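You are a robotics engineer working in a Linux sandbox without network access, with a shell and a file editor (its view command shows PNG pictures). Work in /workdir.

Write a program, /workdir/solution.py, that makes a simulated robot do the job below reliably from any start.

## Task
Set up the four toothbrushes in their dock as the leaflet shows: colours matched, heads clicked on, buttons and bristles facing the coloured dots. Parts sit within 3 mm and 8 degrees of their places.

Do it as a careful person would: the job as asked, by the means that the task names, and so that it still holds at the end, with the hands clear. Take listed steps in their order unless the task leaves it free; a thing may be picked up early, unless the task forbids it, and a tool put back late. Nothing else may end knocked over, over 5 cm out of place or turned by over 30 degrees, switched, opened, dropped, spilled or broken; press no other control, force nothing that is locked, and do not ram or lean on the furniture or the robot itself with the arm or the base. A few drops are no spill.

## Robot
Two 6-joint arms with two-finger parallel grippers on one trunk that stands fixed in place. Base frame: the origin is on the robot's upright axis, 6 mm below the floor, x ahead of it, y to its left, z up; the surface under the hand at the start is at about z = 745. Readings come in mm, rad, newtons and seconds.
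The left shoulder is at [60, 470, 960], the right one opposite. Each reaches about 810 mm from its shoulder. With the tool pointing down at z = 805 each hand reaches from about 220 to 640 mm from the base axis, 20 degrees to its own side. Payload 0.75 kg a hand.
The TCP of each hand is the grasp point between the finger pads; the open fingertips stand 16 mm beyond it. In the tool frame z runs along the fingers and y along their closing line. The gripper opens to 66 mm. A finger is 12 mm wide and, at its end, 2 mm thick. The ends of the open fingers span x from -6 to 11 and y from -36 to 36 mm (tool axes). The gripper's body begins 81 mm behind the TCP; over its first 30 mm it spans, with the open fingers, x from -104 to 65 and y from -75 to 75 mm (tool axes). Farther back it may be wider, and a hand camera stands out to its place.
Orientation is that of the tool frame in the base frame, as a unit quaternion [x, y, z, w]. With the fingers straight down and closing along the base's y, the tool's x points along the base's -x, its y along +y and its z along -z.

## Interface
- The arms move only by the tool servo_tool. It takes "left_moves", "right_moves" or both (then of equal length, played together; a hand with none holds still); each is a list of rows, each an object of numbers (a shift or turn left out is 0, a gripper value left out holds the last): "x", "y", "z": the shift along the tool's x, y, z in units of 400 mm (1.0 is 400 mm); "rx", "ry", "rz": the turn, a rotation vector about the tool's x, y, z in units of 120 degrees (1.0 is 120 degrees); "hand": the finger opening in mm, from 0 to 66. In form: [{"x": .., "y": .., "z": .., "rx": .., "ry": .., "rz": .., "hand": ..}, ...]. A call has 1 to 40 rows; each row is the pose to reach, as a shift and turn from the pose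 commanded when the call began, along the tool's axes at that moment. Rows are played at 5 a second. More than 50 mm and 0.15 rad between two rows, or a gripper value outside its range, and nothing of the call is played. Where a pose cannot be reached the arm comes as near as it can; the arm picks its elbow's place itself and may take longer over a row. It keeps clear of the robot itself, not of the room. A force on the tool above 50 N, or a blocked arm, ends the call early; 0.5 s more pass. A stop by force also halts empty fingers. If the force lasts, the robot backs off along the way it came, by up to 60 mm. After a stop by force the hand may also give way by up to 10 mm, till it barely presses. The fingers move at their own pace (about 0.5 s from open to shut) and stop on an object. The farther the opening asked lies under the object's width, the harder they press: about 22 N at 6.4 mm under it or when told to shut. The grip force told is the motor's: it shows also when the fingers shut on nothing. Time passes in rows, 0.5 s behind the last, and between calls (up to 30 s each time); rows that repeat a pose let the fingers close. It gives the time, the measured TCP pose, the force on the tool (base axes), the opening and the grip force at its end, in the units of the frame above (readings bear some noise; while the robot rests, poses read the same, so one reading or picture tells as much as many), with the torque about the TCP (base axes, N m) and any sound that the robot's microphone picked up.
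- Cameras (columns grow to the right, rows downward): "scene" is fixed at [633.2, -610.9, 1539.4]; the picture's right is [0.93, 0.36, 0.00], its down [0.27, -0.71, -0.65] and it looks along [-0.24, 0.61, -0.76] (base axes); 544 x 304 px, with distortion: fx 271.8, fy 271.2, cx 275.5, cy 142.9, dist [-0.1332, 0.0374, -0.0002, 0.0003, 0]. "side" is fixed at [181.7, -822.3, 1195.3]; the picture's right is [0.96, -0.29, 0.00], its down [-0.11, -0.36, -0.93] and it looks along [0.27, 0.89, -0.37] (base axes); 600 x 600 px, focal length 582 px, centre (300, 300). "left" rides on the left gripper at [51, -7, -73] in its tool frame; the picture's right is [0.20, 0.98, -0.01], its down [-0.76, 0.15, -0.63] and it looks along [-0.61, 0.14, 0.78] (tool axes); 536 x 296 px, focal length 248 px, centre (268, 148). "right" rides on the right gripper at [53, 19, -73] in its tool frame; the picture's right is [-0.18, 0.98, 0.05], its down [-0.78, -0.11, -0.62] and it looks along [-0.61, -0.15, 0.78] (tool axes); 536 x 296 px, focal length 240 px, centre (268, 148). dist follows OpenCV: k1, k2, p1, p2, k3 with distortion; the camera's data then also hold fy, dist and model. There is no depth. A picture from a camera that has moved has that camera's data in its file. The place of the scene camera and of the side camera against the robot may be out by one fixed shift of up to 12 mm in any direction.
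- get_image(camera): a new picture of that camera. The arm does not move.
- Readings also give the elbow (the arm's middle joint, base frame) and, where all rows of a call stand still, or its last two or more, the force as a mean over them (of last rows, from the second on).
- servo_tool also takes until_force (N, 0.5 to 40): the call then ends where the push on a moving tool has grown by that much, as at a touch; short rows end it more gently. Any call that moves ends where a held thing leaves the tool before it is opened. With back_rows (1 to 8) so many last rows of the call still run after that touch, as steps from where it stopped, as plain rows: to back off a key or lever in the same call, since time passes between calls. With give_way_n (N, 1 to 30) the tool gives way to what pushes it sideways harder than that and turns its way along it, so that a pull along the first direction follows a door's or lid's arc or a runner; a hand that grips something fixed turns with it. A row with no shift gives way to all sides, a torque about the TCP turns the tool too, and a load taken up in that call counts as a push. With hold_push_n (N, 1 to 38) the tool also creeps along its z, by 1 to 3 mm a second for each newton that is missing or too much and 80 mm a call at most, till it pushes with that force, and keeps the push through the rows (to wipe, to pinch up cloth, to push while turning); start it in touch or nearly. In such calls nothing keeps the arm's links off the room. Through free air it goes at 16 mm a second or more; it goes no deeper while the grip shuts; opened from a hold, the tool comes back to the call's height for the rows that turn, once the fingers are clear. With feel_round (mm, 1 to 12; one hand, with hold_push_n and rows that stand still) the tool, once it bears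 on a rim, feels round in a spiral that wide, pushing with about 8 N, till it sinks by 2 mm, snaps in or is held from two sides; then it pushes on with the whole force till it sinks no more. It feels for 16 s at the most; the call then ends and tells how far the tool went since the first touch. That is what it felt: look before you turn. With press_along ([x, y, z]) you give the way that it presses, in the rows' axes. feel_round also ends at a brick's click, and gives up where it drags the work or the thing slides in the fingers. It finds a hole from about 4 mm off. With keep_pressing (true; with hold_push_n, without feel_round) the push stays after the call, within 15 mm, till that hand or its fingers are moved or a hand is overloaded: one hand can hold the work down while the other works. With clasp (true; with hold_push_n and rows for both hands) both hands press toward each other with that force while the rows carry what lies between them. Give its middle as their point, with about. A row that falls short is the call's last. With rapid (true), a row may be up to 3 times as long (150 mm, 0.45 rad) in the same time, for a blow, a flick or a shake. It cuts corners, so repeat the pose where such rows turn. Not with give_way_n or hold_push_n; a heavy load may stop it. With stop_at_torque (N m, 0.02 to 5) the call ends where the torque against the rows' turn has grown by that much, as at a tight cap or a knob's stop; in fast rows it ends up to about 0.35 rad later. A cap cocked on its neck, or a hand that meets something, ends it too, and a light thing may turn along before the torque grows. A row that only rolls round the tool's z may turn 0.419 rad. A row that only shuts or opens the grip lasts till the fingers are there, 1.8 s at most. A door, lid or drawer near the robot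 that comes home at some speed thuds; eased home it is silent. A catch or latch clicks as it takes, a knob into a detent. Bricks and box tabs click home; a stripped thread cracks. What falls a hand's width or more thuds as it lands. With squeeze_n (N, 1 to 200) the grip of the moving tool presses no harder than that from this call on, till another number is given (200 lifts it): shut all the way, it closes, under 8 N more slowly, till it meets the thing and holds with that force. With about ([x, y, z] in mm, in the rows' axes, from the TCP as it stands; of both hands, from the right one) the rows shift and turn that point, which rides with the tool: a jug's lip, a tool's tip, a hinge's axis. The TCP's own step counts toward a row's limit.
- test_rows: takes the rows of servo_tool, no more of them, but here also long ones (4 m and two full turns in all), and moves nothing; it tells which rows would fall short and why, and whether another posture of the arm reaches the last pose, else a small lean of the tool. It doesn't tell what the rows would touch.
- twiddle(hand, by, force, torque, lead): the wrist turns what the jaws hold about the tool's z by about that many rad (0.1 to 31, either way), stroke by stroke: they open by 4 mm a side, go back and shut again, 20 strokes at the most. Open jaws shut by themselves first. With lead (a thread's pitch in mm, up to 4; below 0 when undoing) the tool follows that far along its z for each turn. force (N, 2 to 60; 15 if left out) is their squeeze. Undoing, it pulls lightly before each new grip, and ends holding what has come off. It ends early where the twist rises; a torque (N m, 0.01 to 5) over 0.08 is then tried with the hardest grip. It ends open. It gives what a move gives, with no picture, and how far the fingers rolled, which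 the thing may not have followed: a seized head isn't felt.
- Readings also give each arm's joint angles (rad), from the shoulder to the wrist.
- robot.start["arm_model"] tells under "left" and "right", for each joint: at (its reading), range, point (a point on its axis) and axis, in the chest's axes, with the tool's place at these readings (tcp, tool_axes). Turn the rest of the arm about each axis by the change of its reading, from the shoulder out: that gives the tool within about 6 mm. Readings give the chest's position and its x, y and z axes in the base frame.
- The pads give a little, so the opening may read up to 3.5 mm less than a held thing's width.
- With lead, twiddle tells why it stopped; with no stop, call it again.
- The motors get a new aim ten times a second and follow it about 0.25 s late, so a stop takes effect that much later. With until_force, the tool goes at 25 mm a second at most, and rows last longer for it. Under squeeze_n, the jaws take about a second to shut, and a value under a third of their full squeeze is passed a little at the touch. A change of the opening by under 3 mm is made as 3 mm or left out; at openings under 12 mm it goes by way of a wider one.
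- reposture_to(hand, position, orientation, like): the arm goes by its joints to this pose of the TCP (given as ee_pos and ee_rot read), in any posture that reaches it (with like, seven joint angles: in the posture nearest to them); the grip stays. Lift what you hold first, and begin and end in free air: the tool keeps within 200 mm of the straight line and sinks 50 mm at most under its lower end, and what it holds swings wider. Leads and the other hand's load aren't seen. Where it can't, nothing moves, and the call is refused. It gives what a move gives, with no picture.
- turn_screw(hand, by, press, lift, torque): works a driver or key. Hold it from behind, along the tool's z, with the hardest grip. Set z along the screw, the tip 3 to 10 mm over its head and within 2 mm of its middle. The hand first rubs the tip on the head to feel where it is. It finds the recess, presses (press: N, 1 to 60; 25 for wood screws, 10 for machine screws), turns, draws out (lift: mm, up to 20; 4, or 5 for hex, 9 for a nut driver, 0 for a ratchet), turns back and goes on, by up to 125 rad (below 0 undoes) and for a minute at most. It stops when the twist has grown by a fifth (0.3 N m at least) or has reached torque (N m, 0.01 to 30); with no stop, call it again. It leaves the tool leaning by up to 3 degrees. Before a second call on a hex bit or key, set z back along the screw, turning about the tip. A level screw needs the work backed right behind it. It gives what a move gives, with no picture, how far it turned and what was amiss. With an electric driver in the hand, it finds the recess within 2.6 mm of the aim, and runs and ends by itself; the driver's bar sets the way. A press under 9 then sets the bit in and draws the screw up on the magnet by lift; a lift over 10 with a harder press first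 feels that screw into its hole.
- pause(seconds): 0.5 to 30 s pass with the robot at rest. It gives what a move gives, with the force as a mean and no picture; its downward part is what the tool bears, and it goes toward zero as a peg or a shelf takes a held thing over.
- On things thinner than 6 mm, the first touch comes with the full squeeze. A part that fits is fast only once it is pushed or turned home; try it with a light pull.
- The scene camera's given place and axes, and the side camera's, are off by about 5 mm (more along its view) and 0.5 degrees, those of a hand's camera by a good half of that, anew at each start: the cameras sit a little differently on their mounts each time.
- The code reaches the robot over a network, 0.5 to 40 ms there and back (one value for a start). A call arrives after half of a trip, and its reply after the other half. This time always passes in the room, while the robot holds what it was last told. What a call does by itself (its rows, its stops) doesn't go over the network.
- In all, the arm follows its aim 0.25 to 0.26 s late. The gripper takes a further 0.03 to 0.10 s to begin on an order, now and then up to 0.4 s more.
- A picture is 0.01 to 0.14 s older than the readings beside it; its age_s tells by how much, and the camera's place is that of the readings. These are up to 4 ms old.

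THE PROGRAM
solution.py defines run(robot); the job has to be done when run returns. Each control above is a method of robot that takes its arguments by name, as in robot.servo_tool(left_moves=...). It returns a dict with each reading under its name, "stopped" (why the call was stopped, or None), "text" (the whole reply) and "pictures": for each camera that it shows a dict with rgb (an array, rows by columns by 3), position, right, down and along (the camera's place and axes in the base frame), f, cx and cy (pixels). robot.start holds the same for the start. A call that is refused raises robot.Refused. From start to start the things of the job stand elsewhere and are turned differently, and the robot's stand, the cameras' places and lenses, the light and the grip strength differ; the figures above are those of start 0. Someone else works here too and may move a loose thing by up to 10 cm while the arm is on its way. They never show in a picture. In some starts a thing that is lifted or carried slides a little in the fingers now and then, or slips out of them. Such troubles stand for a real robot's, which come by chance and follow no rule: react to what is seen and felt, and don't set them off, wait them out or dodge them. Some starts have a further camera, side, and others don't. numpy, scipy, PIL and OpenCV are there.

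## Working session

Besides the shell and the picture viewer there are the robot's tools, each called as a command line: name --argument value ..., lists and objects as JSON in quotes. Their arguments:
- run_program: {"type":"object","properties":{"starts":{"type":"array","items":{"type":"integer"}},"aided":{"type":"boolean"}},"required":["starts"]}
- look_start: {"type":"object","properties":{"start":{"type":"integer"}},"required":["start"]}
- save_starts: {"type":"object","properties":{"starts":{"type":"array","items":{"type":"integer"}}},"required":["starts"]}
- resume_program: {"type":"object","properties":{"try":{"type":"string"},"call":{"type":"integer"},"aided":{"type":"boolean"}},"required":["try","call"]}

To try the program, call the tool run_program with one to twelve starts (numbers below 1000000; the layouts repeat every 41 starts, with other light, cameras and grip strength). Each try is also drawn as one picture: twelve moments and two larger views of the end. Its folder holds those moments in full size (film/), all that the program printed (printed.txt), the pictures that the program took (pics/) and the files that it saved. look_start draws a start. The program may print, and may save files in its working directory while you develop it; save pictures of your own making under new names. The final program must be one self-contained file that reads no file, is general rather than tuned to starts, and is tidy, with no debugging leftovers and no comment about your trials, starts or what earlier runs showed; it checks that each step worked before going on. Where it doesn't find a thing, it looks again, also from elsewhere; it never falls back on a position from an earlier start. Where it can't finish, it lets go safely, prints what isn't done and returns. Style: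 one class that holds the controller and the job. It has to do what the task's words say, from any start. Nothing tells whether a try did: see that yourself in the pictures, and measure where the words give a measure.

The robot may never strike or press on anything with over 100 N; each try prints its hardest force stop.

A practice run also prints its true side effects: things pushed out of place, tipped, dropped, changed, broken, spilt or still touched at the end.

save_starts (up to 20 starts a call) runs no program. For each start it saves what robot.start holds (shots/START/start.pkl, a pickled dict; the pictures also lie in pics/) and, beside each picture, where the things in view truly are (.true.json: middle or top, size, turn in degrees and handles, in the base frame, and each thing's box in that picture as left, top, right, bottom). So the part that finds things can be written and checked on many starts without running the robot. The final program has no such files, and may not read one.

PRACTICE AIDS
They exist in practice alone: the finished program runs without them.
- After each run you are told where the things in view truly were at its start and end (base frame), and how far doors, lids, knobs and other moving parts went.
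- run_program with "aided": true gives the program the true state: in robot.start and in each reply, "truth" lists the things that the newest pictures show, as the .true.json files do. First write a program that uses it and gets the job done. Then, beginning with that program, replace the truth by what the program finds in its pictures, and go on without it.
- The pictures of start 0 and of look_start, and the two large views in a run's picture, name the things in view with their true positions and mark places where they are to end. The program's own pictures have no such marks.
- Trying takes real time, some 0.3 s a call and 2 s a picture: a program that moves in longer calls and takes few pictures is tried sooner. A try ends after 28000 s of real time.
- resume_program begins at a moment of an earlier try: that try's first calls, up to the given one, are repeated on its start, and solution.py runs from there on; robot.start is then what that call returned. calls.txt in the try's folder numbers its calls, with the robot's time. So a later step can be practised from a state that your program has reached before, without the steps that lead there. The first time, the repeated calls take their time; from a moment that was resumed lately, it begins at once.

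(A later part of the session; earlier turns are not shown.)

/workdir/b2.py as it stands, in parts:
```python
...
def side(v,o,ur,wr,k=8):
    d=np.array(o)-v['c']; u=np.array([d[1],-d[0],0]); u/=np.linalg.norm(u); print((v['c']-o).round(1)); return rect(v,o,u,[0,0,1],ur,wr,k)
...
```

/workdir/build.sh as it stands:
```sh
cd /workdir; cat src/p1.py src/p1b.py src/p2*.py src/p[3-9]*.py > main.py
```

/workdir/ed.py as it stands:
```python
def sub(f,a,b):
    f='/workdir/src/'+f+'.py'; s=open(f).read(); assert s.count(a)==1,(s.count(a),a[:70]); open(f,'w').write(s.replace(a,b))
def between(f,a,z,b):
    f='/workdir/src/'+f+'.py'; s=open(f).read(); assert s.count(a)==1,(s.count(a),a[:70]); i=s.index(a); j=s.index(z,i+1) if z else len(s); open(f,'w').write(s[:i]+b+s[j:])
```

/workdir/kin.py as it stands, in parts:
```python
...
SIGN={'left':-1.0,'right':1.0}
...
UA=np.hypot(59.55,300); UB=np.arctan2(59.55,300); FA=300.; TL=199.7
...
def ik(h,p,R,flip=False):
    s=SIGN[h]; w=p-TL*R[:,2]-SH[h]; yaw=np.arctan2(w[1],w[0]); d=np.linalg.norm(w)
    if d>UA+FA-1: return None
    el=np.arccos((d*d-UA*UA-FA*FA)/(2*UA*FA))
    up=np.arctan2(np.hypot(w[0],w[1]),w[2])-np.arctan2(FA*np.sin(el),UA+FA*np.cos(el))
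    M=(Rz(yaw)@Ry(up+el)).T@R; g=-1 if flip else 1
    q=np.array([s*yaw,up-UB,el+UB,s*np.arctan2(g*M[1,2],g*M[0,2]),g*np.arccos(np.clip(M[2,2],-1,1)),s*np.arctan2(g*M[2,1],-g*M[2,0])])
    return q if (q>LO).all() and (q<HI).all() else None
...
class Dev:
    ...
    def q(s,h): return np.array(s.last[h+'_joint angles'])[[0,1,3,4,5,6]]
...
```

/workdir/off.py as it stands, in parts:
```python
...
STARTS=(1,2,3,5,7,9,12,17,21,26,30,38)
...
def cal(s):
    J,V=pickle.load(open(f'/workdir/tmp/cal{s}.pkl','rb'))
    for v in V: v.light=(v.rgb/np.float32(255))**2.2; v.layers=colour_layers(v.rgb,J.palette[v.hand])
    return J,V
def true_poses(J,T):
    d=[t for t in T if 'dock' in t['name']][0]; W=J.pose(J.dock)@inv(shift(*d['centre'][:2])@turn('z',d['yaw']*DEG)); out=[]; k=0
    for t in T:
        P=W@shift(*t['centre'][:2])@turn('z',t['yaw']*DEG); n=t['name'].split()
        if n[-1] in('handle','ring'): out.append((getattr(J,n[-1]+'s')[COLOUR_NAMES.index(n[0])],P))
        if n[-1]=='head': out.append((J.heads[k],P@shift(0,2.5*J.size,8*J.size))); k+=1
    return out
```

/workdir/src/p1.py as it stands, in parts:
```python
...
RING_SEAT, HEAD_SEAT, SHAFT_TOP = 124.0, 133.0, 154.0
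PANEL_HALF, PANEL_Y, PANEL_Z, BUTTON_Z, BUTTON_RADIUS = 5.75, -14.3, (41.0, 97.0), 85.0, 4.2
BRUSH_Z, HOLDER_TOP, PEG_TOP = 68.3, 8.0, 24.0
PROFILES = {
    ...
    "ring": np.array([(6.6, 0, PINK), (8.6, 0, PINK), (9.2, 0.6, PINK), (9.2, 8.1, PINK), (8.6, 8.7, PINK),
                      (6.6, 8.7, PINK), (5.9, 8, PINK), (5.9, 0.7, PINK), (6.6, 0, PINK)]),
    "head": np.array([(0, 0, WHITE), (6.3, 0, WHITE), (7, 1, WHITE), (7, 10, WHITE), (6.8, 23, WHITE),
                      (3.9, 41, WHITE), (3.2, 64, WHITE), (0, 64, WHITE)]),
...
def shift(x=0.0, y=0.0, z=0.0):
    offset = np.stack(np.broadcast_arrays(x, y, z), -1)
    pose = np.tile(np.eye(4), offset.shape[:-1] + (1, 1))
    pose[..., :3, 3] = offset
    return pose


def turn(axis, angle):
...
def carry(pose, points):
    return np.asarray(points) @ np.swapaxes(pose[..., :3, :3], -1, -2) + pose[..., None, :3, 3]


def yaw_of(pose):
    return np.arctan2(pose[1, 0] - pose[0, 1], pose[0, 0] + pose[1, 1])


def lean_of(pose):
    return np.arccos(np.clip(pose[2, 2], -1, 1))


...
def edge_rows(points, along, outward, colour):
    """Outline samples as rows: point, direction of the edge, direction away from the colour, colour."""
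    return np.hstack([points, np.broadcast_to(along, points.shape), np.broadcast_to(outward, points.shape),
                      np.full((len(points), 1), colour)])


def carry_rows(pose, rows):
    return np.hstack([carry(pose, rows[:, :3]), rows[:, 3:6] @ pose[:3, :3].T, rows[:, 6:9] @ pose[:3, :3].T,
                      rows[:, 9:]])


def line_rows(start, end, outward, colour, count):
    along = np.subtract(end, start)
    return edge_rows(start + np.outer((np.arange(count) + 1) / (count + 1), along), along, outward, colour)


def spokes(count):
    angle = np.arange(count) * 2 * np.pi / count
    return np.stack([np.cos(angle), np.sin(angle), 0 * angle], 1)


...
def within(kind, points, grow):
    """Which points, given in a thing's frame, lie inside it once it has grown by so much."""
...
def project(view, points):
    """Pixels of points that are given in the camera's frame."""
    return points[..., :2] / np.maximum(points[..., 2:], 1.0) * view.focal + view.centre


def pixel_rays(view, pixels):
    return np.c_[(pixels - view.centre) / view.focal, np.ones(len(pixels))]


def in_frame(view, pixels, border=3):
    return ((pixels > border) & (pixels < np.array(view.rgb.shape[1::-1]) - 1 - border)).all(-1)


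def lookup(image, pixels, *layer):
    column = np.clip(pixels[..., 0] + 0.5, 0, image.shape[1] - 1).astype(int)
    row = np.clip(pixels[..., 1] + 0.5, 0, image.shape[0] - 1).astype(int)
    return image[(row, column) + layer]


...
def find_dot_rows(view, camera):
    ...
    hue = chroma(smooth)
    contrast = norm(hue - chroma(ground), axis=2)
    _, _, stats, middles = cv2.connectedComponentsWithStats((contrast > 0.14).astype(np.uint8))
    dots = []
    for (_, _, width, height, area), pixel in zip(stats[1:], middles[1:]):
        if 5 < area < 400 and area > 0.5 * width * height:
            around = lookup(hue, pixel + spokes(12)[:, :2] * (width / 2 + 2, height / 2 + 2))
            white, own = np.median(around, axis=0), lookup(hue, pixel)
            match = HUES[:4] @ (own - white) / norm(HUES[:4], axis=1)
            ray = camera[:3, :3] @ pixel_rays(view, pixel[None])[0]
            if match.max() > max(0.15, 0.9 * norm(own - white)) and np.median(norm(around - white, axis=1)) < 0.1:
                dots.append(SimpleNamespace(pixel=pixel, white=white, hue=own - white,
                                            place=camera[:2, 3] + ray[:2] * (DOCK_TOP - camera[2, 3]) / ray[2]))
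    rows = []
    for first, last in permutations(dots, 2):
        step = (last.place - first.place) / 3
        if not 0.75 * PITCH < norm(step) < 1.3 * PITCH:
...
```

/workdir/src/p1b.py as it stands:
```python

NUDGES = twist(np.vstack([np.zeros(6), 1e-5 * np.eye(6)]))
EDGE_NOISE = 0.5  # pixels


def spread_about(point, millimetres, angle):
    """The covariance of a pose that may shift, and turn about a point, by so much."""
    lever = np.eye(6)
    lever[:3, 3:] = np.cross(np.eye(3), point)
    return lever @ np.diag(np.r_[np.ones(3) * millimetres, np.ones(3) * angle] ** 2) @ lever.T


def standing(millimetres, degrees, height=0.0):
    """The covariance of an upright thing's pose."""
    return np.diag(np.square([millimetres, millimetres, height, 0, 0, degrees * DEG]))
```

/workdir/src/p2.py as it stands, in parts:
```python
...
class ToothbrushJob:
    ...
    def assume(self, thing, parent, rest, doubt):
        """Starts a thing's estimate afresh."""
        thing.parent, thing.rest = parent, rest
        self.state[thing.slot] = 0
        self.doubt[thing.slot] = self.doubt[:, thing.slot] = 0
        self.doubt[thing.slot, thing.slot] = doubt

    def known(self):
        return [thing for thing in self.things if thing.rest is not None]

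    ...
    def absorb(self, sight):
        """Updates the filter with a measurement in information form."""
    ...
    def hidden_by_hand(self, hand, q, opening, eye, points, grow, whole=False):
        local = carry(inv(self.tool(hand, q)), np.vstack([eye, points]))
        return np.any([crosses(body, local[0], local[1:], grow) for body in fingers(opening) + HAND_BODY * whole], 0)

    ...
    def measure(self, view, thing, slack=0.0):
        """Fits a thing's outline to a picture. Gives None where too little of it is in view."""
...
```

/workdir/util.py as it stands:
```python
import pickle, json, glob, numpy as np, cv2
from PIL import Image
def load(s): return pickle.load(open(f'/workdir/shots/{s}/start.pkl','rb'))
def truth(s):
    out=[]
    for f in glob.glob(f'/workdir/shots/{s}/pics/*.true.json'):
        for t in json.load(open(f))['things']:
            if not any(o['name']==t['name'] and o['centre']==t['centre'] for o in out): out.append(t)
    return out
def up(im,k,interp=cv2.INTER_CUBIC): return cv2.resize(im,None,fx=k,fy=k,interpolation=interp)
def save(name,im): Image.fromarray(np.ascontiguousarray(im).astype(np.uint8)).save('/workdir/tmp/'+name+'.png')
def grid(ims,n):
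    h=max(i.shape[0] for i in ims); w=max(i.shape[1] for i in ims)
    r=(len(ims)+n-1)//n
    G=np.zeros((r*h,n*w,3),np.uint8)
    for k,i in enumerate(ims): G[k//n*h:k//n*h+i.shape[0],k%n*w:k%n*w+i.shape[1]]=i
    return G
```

View /workdir/tmp/g1.png

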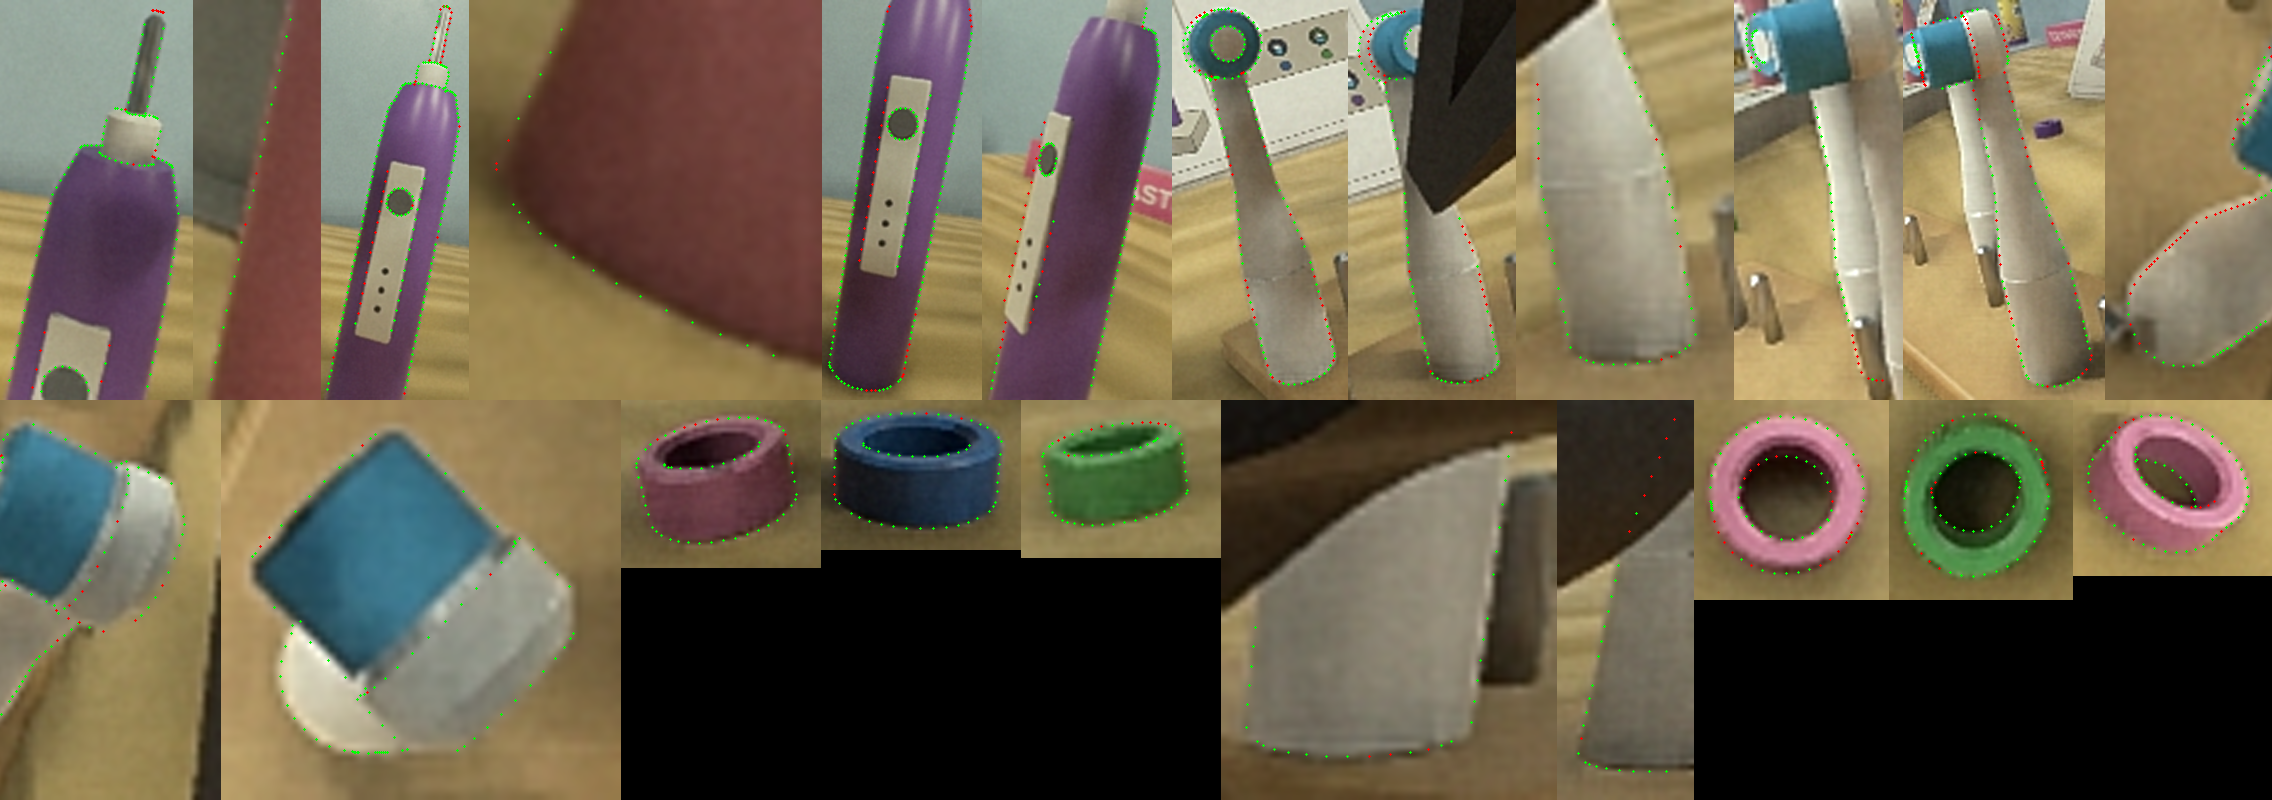

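```bash
cd /workdir && python3 - <<'E'
from ed import *
sub('p1','= 5.75, -14.3','= 5.4, -14.3'); sub('p1','68.3, 8.0, 24.0','68.3, 8.5, 24.5')
sub('p1','(5.9, 8, PINK), (5.9, 0.7, PINK)','(6.05, 8, PINK), (6.05, 0.7, PINK)')
between('p1','    "head": np.array','}','''    "head": np.array([(0, 0, WHITE), (6.3, 0, WHITE), (7.12, 1, WHITE), (7.12, 10, WHITE), (7.02, 23, WHITE),
                      (4.05, 41, WHITE), (3.4, 64, WHITE), (0, 64, WHITE)]),
    "brush": np.array([(0, -4, WHITE), (5, -4, WHITE), (6.65, -2, WHITE), (6.65, 2.2, WHITE), (6.05, 2.2, BLUE),
                       (6.05, 10.5, BLUE), (4.9, 11.9, BLUE), (3, 11.9, WHITE), (0, 11.9, WHITE)]),
''')
sub('p1','HUES[:4] @ (own - white) / norm(HUES[:4], axis=1)','HUES @ (own - white) / norm(HUES, axis=1)')
E
cat >> src/p1b.py <<'E'

def skin(thing):
    """Samples of a part's surface: points, outward normals that are as long as each sample's area, and colours."""
    rows = []
    for kind, frame in [(thing.kind, np.eye(4))] + [("brush", BRUSH_FRAME)] * (thing.kind == "head"):
        for start, end in zip(PROFILES[kind], PROFILES[kind][1:]):
            dr, dz, _ = end - start
            count = int(np.ceil((np.hypot(dr, dz) - 1.9) / 12))
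            for radius, height, _ in np.linspace(start, end, 2 * count + 1)[1::2] if start[2] != PLAIN else ():
                area = (dz * spokes(6) - (0, 0, dr)) * radius / count * (3 if kind == "brush" else 1)
                rows.append(carry_rows(frame, edge_rows(radius * spokes(6) + (0, 0, height), 0, area,
                                                        thing.colour if start[2] == PINK else start[2])))
    if thing.kind == "handle":
        rows += [line_rows((x, PANEL_Y, 38), (x, PANEL_Y, 82), (0, -60, 0), WHITE, 4) for x in (-3, 3)]
    rows = np.vstack(rows)
    return rows[:, :3], rows[:, 6:9], rows[:, 9].astype(int)


# The middle of each part's coloured piece, and how high its axis is when it lies on its side.
COLOUR_MIDDLE = {"handle": (0, 0, 60), "ring": (0, 0, 4.35), "head": (0, -7, BRUSH_Z)}
LYING_HEIGHT = {"handle": 13.5, "ring": 9.2, "head": 7.1}

E
cat > src/p2b.py <<'E'

    def colour_map(self, views, height, colour, step=3.0):
        """A grid of places at one height, and how well the pictures agree that each has this colour."""
        places = np.stack(np.meshgrid(np.arange(120, 960, step), np.arange(-720, 720, step), [height]), -1)[:, :, 0]
        total, count = np.zeros(places.shape[:2]), np.full(places.shape[:2], 0.7)
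        for view in views:
            camera = self.camera(view)
            grid = np.moveaxis(np.mgrid[:view.rgb.shape[0]:4, :view.rgb.shape[1]:4][::-1], 0, -1)
            far = carry(camera, 200 * pixel_rays(view, grid.reshape(-1, 2)))
            free = ~self.hidden_by_hand(view.hand, view.q, view.opening, camera[:3, 3], far, 1.5).reshape(grid.shape[:2])
            points = cv2.transform(places, inv(camera)[:3])
            pixels = project(view, points)
            seen = in_frame(view, pixels) & (points[..., 2] < 700)
            trust = lookup(free, pixels[seen] / 4) * np.minimum(400 / points[seen][:, 2], 1.2) ** 2
            total[seen] += trust * lookup(view.layers, pixels[seen], colour) / 255
            count[seen] += trust
        return places, total / count

    def likeness(self, views, thing, poses):
        """How well the colours in the pictures agree with a part at each of these poses."""
        points, areas, colours = skin(thing)
        total, count = np.zeros(len(poses)), np.full(len(poses), 1e-6)
        for view in views:
            camera = self.camera(view)
            middle = carry(poses[0], [self.size * np.array(COLOUR_MIDDLE[thing.kind])])
            if self.hidden_by_hand(view.hand, view.q, view.opening, camera[:3, 3], middle, 4)[0]:
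                continue
            relative = inv(camera) @ poses
            spots = carry(relative, self.size * points)
            pixels = project(view, spots)
            facing = -(areas @ np.swapaxes(relative[:, :3, :3], 1, 2) * spots).sum(2) / (spots ** 2).sum(2)
            trust = np.maximum(facing, 0) * in_frame(view, pixels)
            total += (trust * lookup(view.layers, pixels, colours)).sum(1) / 255
            count += trust.sum(1)
        return total / count

    def guesses(self, views, thing, floor, lying):
        """Poses, with their likeness, in which a part may stand or lie on a surface of this height."""
        middle = self.size * np.array(COLOUR_MIDDLE[thing.kind])
        height = floor + (self.size * LYING_HEIGHT[thing.kind] if lying else middle[2])
        levels = (floor + 25, floor + 110 * self.size) if thing.kind == "handle" and not lying else (height + 2,)
        maps = [self.colour_map(views, level, thing.colour) for level in levels]
        places, votes = maps[0][0], np.min([votes for _, votes in maps], axis=0)
        width = 2.6 if thing.kind == "handle" else 1.6
        votes = cv2.GaussianBlur(votes, (0, 0), width) - cv2.GaussianBlur(votes, (0, 0), 3.5 * width)
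        peaks = (votes == cv2.dilate(votes, np.ones((7, 7)))) & (votes > 0.08)
        places = places[peaks][np.argsort(-votes[peaks])]
        for other in self.known():
            places = places[~within(other.kind, carry(inv(self.pose(other)), places) / self.size, 3)]
        random = np.random.default_rng(0)
        for x, y, _ in places[:4]:
            tries = np.array(list(product([x], [y], np.arange(0, 360, 15) * DEG, np.arange(8 if lying else 1) * 45 * DEG,
                                          (-40, -20, 0, 20, 40) if lying and thing.kind == "handle" else [0])))
            for spread in (1, 0.6, 0.3, 0.15):
                x, y, yaw, roll, along = tries.T
                poses = turn("z", yaw) @ turn("y", lying * np.pi / 2) @ turn("z", roll) @ shift(z=along) @ shift(*-middle)
                poses = shift(x, y) @ poses
                poses[:, 2, 3] = height if lying else floor
                scores = self.likeness(views, thing, poses)
                steps = random.normal(size=(150, 5)) * spread * (2.5, 2.5, (6 if lying else 14) * DEG, 0.4 * lying, 6 * lying)
                tries = tries[scores.argmax()] + np.vstack([np.zeros(5), steps])
            yield scores.max(), poses[scores.argmax()]

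    def locate(self, views, thing, postures):
        """Looks for a part in several pictures, in postures given as (height of the surface, lying)."""
        thing.rest = None
        guesses = [guess for floor, lying in postures for guess in self.guesses(views, thing, floor * self.size, lying)]
        for likeness, pose in sorted(guesses, key=lambda guess: -guess[0])[:4]:
            if likeness < 0.3:
                break
            before = self.state.copy(), self.doubt.copy()
            middle = np.array([0, 0, HEIGHT[thing.kind] / 2])
            for _ in range(2):
                self.state, self.doubt = before[0].copy(), before[1].copy()
                self.assume(thing, None, pose, standing(1.5, 10 * (thing.kind != "ring"), 0.5 * (pose[2, 3] > 1))
                            if lean_of(pose) < 0.1 else spread_about(middle, 2, np.array([4, 4, 15]) * DEG))
                sights = [sight for sight in (self.measure(view, thing) for view in views) if sight]
                good = [sight for sight in sights if sight.good]
                for sight in good:
                    self.absorb(sight)
                pose = self.pose(thing)
            self.note("locate", thing.name, round(likeness, 2), len(good), len(sights), pose[:3, 3])  # DEV
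            if len(good) >= max(2, 0.45 * len(sights)):
                return True
            (self.state, self.doubt), thing.rest = before, None
        return False

    def find_leaflet(self, views):
        """The pose of the middle of the leaflet's lower edge: where the table ends at a long white band."""
        places, white = self.colour_map(views, 0, WHITE, 6.0)
        votes = white - self.colour_map(views, 0, WOOD, 6.0)[1]
        votes[within("dock", carry(inv(self.pose(self.dock)), places) / self.size, 25)] = -0.5
        best = []
        for yaw in np.arange(-135, -44, 3) * DEG:
            x, y, _ = np.moveaxis(carry(turn("z", -yaw), places[:91, :91] - places[45, 45]), -1, 0)
            kernel = np.where((abs(x) < 200) & (y > 0), 1.0, -1.0) * ((abs(x) < 250) & (abs(y) < 36))
            scores = cv2.filter2D(votes, -1, kernel / abs(kernel).sum()) * (places[..., 0] > 450)
            best.append((scores.max(), shift(*places.reshape(-1, 3)[scores.argmax()]) @ turn("z", yaw)))
        return max(best, key=lambda found: found[0])[1]

    def note(self, *words):  # DEV
        pass  # DEV
E
cat > c5.py <<'E'
from off import *
for s in STARTS:
    J,V=cal(s); t0=time.time(); N=[]; J.note=lambda *a:N.append(a)
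    ok=[J.locate(V,t,[(HOLDER_TOP*(t.kind=='head'),False)]) for t in J.handles+J.heads+J.rings]
    T=true_poses(J,truth(s)); o=''
    for t in J.known()[1:]:
        P=J.pose(t); Q=min((Q for u,Q in T if u.name==t.name),key=lambda Q:norm(Q[:3,3]-P[:3,3])); o+=f" {norm(Q[:3,3]-P[:3,3]):.0f}"+(f"/{yaw_of(inv(Q)@P)/DEG:.0f}" if t.kind!='ring' else '')
    L=J.find_leaflet(V); l=[t for t in truth(s) if t['name']=='leaflet']
    if l: l=l[0]; E=inv(shift(*l['centre'][:2])@turn('z',l['yaw']*DEG)@shift(y=-l['size'][1]/2))@L; o+=f" L{E[:2,3].round()} {yaw_of(E)/DEG:.0f} {l['size']}"
    print(s,all(ok),len(N),round(time.time()-t0),min(n[2] for n in N),round(min(n[3]/n[4] for n in N),2),o)
E
python3 c5.py
cat > c6.py <<'E'
from util import *; from kin import *
np.set_printoptions(suppress=True,linewidth=200,precision=1)
for s in (1,3,7,12,21,30):
  L=pickle.load(open(f'runs/016_start{s}/log.pkl','rb'))
  for h in SIGN:
    prev=None; A=[];E=[];S=[]
    for i,l in enumerate(L):
        if l[0]=='pic' and l[1]==h:
            qc=ik(h,*l[3][h]); q=np.delete(L[i-1][2][h+'_joint angles'],2); d=qc-ik(h,*L[i-3][3][h]); r=(UA*np.sin(q[1]+UB)+.6*300*np.sin(q[1]+q[2]))/400
            S.append(np.sign(d)*(abs(d)>.06)); A.append(r); E.append((qc-q)*1000)
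    S,A,E=map(np.array,(S,A,E)); m=S[:,1]!=0; X=np.c_[1+0*A,A,S[:,1],S[:,1]*A][m]; c=np.linalg.lstsq(X,E[m,1],rcond=None)[0]
    print(s,h,c,(X@c-E[m,1]).std().round(1),'b',np.array([np.polyfit(S[:,j],E[:,j],1) for j in range(6)]).T.ravel())
E
python3 c6.py
```

```text
1 True 12 12 0.62 0.73  1/-1 1/-1 0/-0 1/-0 0 1 1 1 1/0 1/-0 1/0 1/-1
2 True 13 13 0.72 0.33  0/0 1/-47 1/-3 1/-113 2 1 1 1 1/-1 1/0 1/3 1/2 L[-11.   7.] -1 [416.0, 191.0, 262.0]
3 True 15 13 0.69 0.0  3/1 3/1 2/-1 1/-1 1096 3 3 2 1/2 2/1 1/-0 2/1
5 True 16 13 0.41 0.0  2/1 1/0 1/-0 2/-1 1 1 1 719 2/-0 2/1 3/1 2/0
7 True 12 12 0.7 0.8  1/-3 1/1 1/-1 1/-0 1 1 426 940 2/-0 1/-0 2/-1 1/-1
9 True 15 12 0.67 0.0  1/-1 1/0 0/-0 1/0 1 0 0 0 1/-1 1/-1 2/-2 1/0 L[-15.   3.] 0 [414.0, 190.0, 261.0]
12 True 13 13 0.48 0.0  1/1 1/1 1/-155 1/-94 1018 2 2 1 2/-1 3/1 2/-0 2/0 L[21. -1.] 1 [428.0, 196.0, 270.0]
17 True 12 12 0.59 0.5  514/-160 3/1 2/138 3/0 432 1 502 0 227/-73 1/-2 1/0 1/1
21 True 15 13 0.56 0.14  0/-171 1/1 1/156 1/-1 1 0 1 1 1/-0 1/-3 1/0 1/0
26 True 15 15 0.66 0.0  1/-1 2/0 1/0 1/-141 3 2 1 3 2/-0 3/1 2/-1 2/1 L[-23.   8.] -2 [438.0, 201.0, 277.0]
30 True 12 13 0.66 0.75  2/-0 2/1 2/-94 3/2 902 2 1 2 2/0 3/-0 3/0 3/0 L[-8.  5.] 1 [401.0, 184.0, 253.0]
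38 True 14 14 0.52 0.0  1/1 1/0 1/121 1/-28 2 1 1 1 1/-2 1/-3 1/-2 2/-2
1 left [ -3.4 -21.8   7.   15.4] 1.8 b [  2.2  14.8   7.7   1.6   1.8   3.5  -0.5 -14.9  -8.2   1.    0.5  -0.7]
1 right [ -1.6 -26.1   9.2  12.2] 2.1 b [  1.9  14.5   8.1   3.3   3.2   3.9   0.8 -16.   -5.8   0.3  -2.    1.3]
3 left [-14.4  -5.6   6.3  13.3] 3.5 b [  1.8  14.6   6.7   2.4   5.4   4.5   0.3 -17.4  -7.1   0.5   2.2   2.5]
3 right [ -7.1 -20.7   8.2  11.9] 1.4 b [  4.1  14.2   8.6   2.    6.4   4.8  -2.6 -19.2  -4.3   0.5  -0.4  -0.9]
7 left [ -3.4 -22.1   6.7  15.7] 2.7 b [  2.5  14.5   7.9   2.6   1.8   3.9  -1.6 -14.5  -9.    0.3   0.5  -0.7]
7 right [ -7.5 -15.8  12.4   6.4] 1.4 b [  1.8  14.9   8.6   3.4   3.1   3.3   0.3 -16.   -7.5  -0.2   0.4   1.6]
12 left [ -5.5 -21.6   9.8  11. ] 1.8 b [  2.4  14.8   6.5   2.8   2.4   2.7  -0.3 -17.   -6.7   0.9  -0.5   1.7]
12 right [ -0.7 -26.9   8.2  10.7] 1.3 b [  2.   12.5   6.2   3.2   1.8   4.8  -0.7 -15.8  -6.1   1.1  -0.7   1.1]
21 left [ -2.8 -21.7   7.5  16.2] 1.4 b [  3.4  16.    7.    2.9   5.    5.2  -0.3 -14.9  -8.2   1.2   0.4   0.8]
21 right [ -4.2 -26.   10.4  10.7] 2.4 b [  3.7  14.9   6.1   4.    2.1   4.9  -1.6 -18.8  -1.5   1.7  -2.4   2. ]
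30 left [ -1.9 -23.2  11.2   7.6] 1.5 b [  2.8  13.6   8.5   2.5   1.6   3.7  -0.5 -14.1  -8.2   0.9  -0.2   0. ]
30 right [ -3.9 -17.9   5.8  12.5] 3.1 b [  2.5  12.1   5.4   4.1   1.9   3.7   0.2 -13.5  -9.6   1.    2.1   2.7]
```

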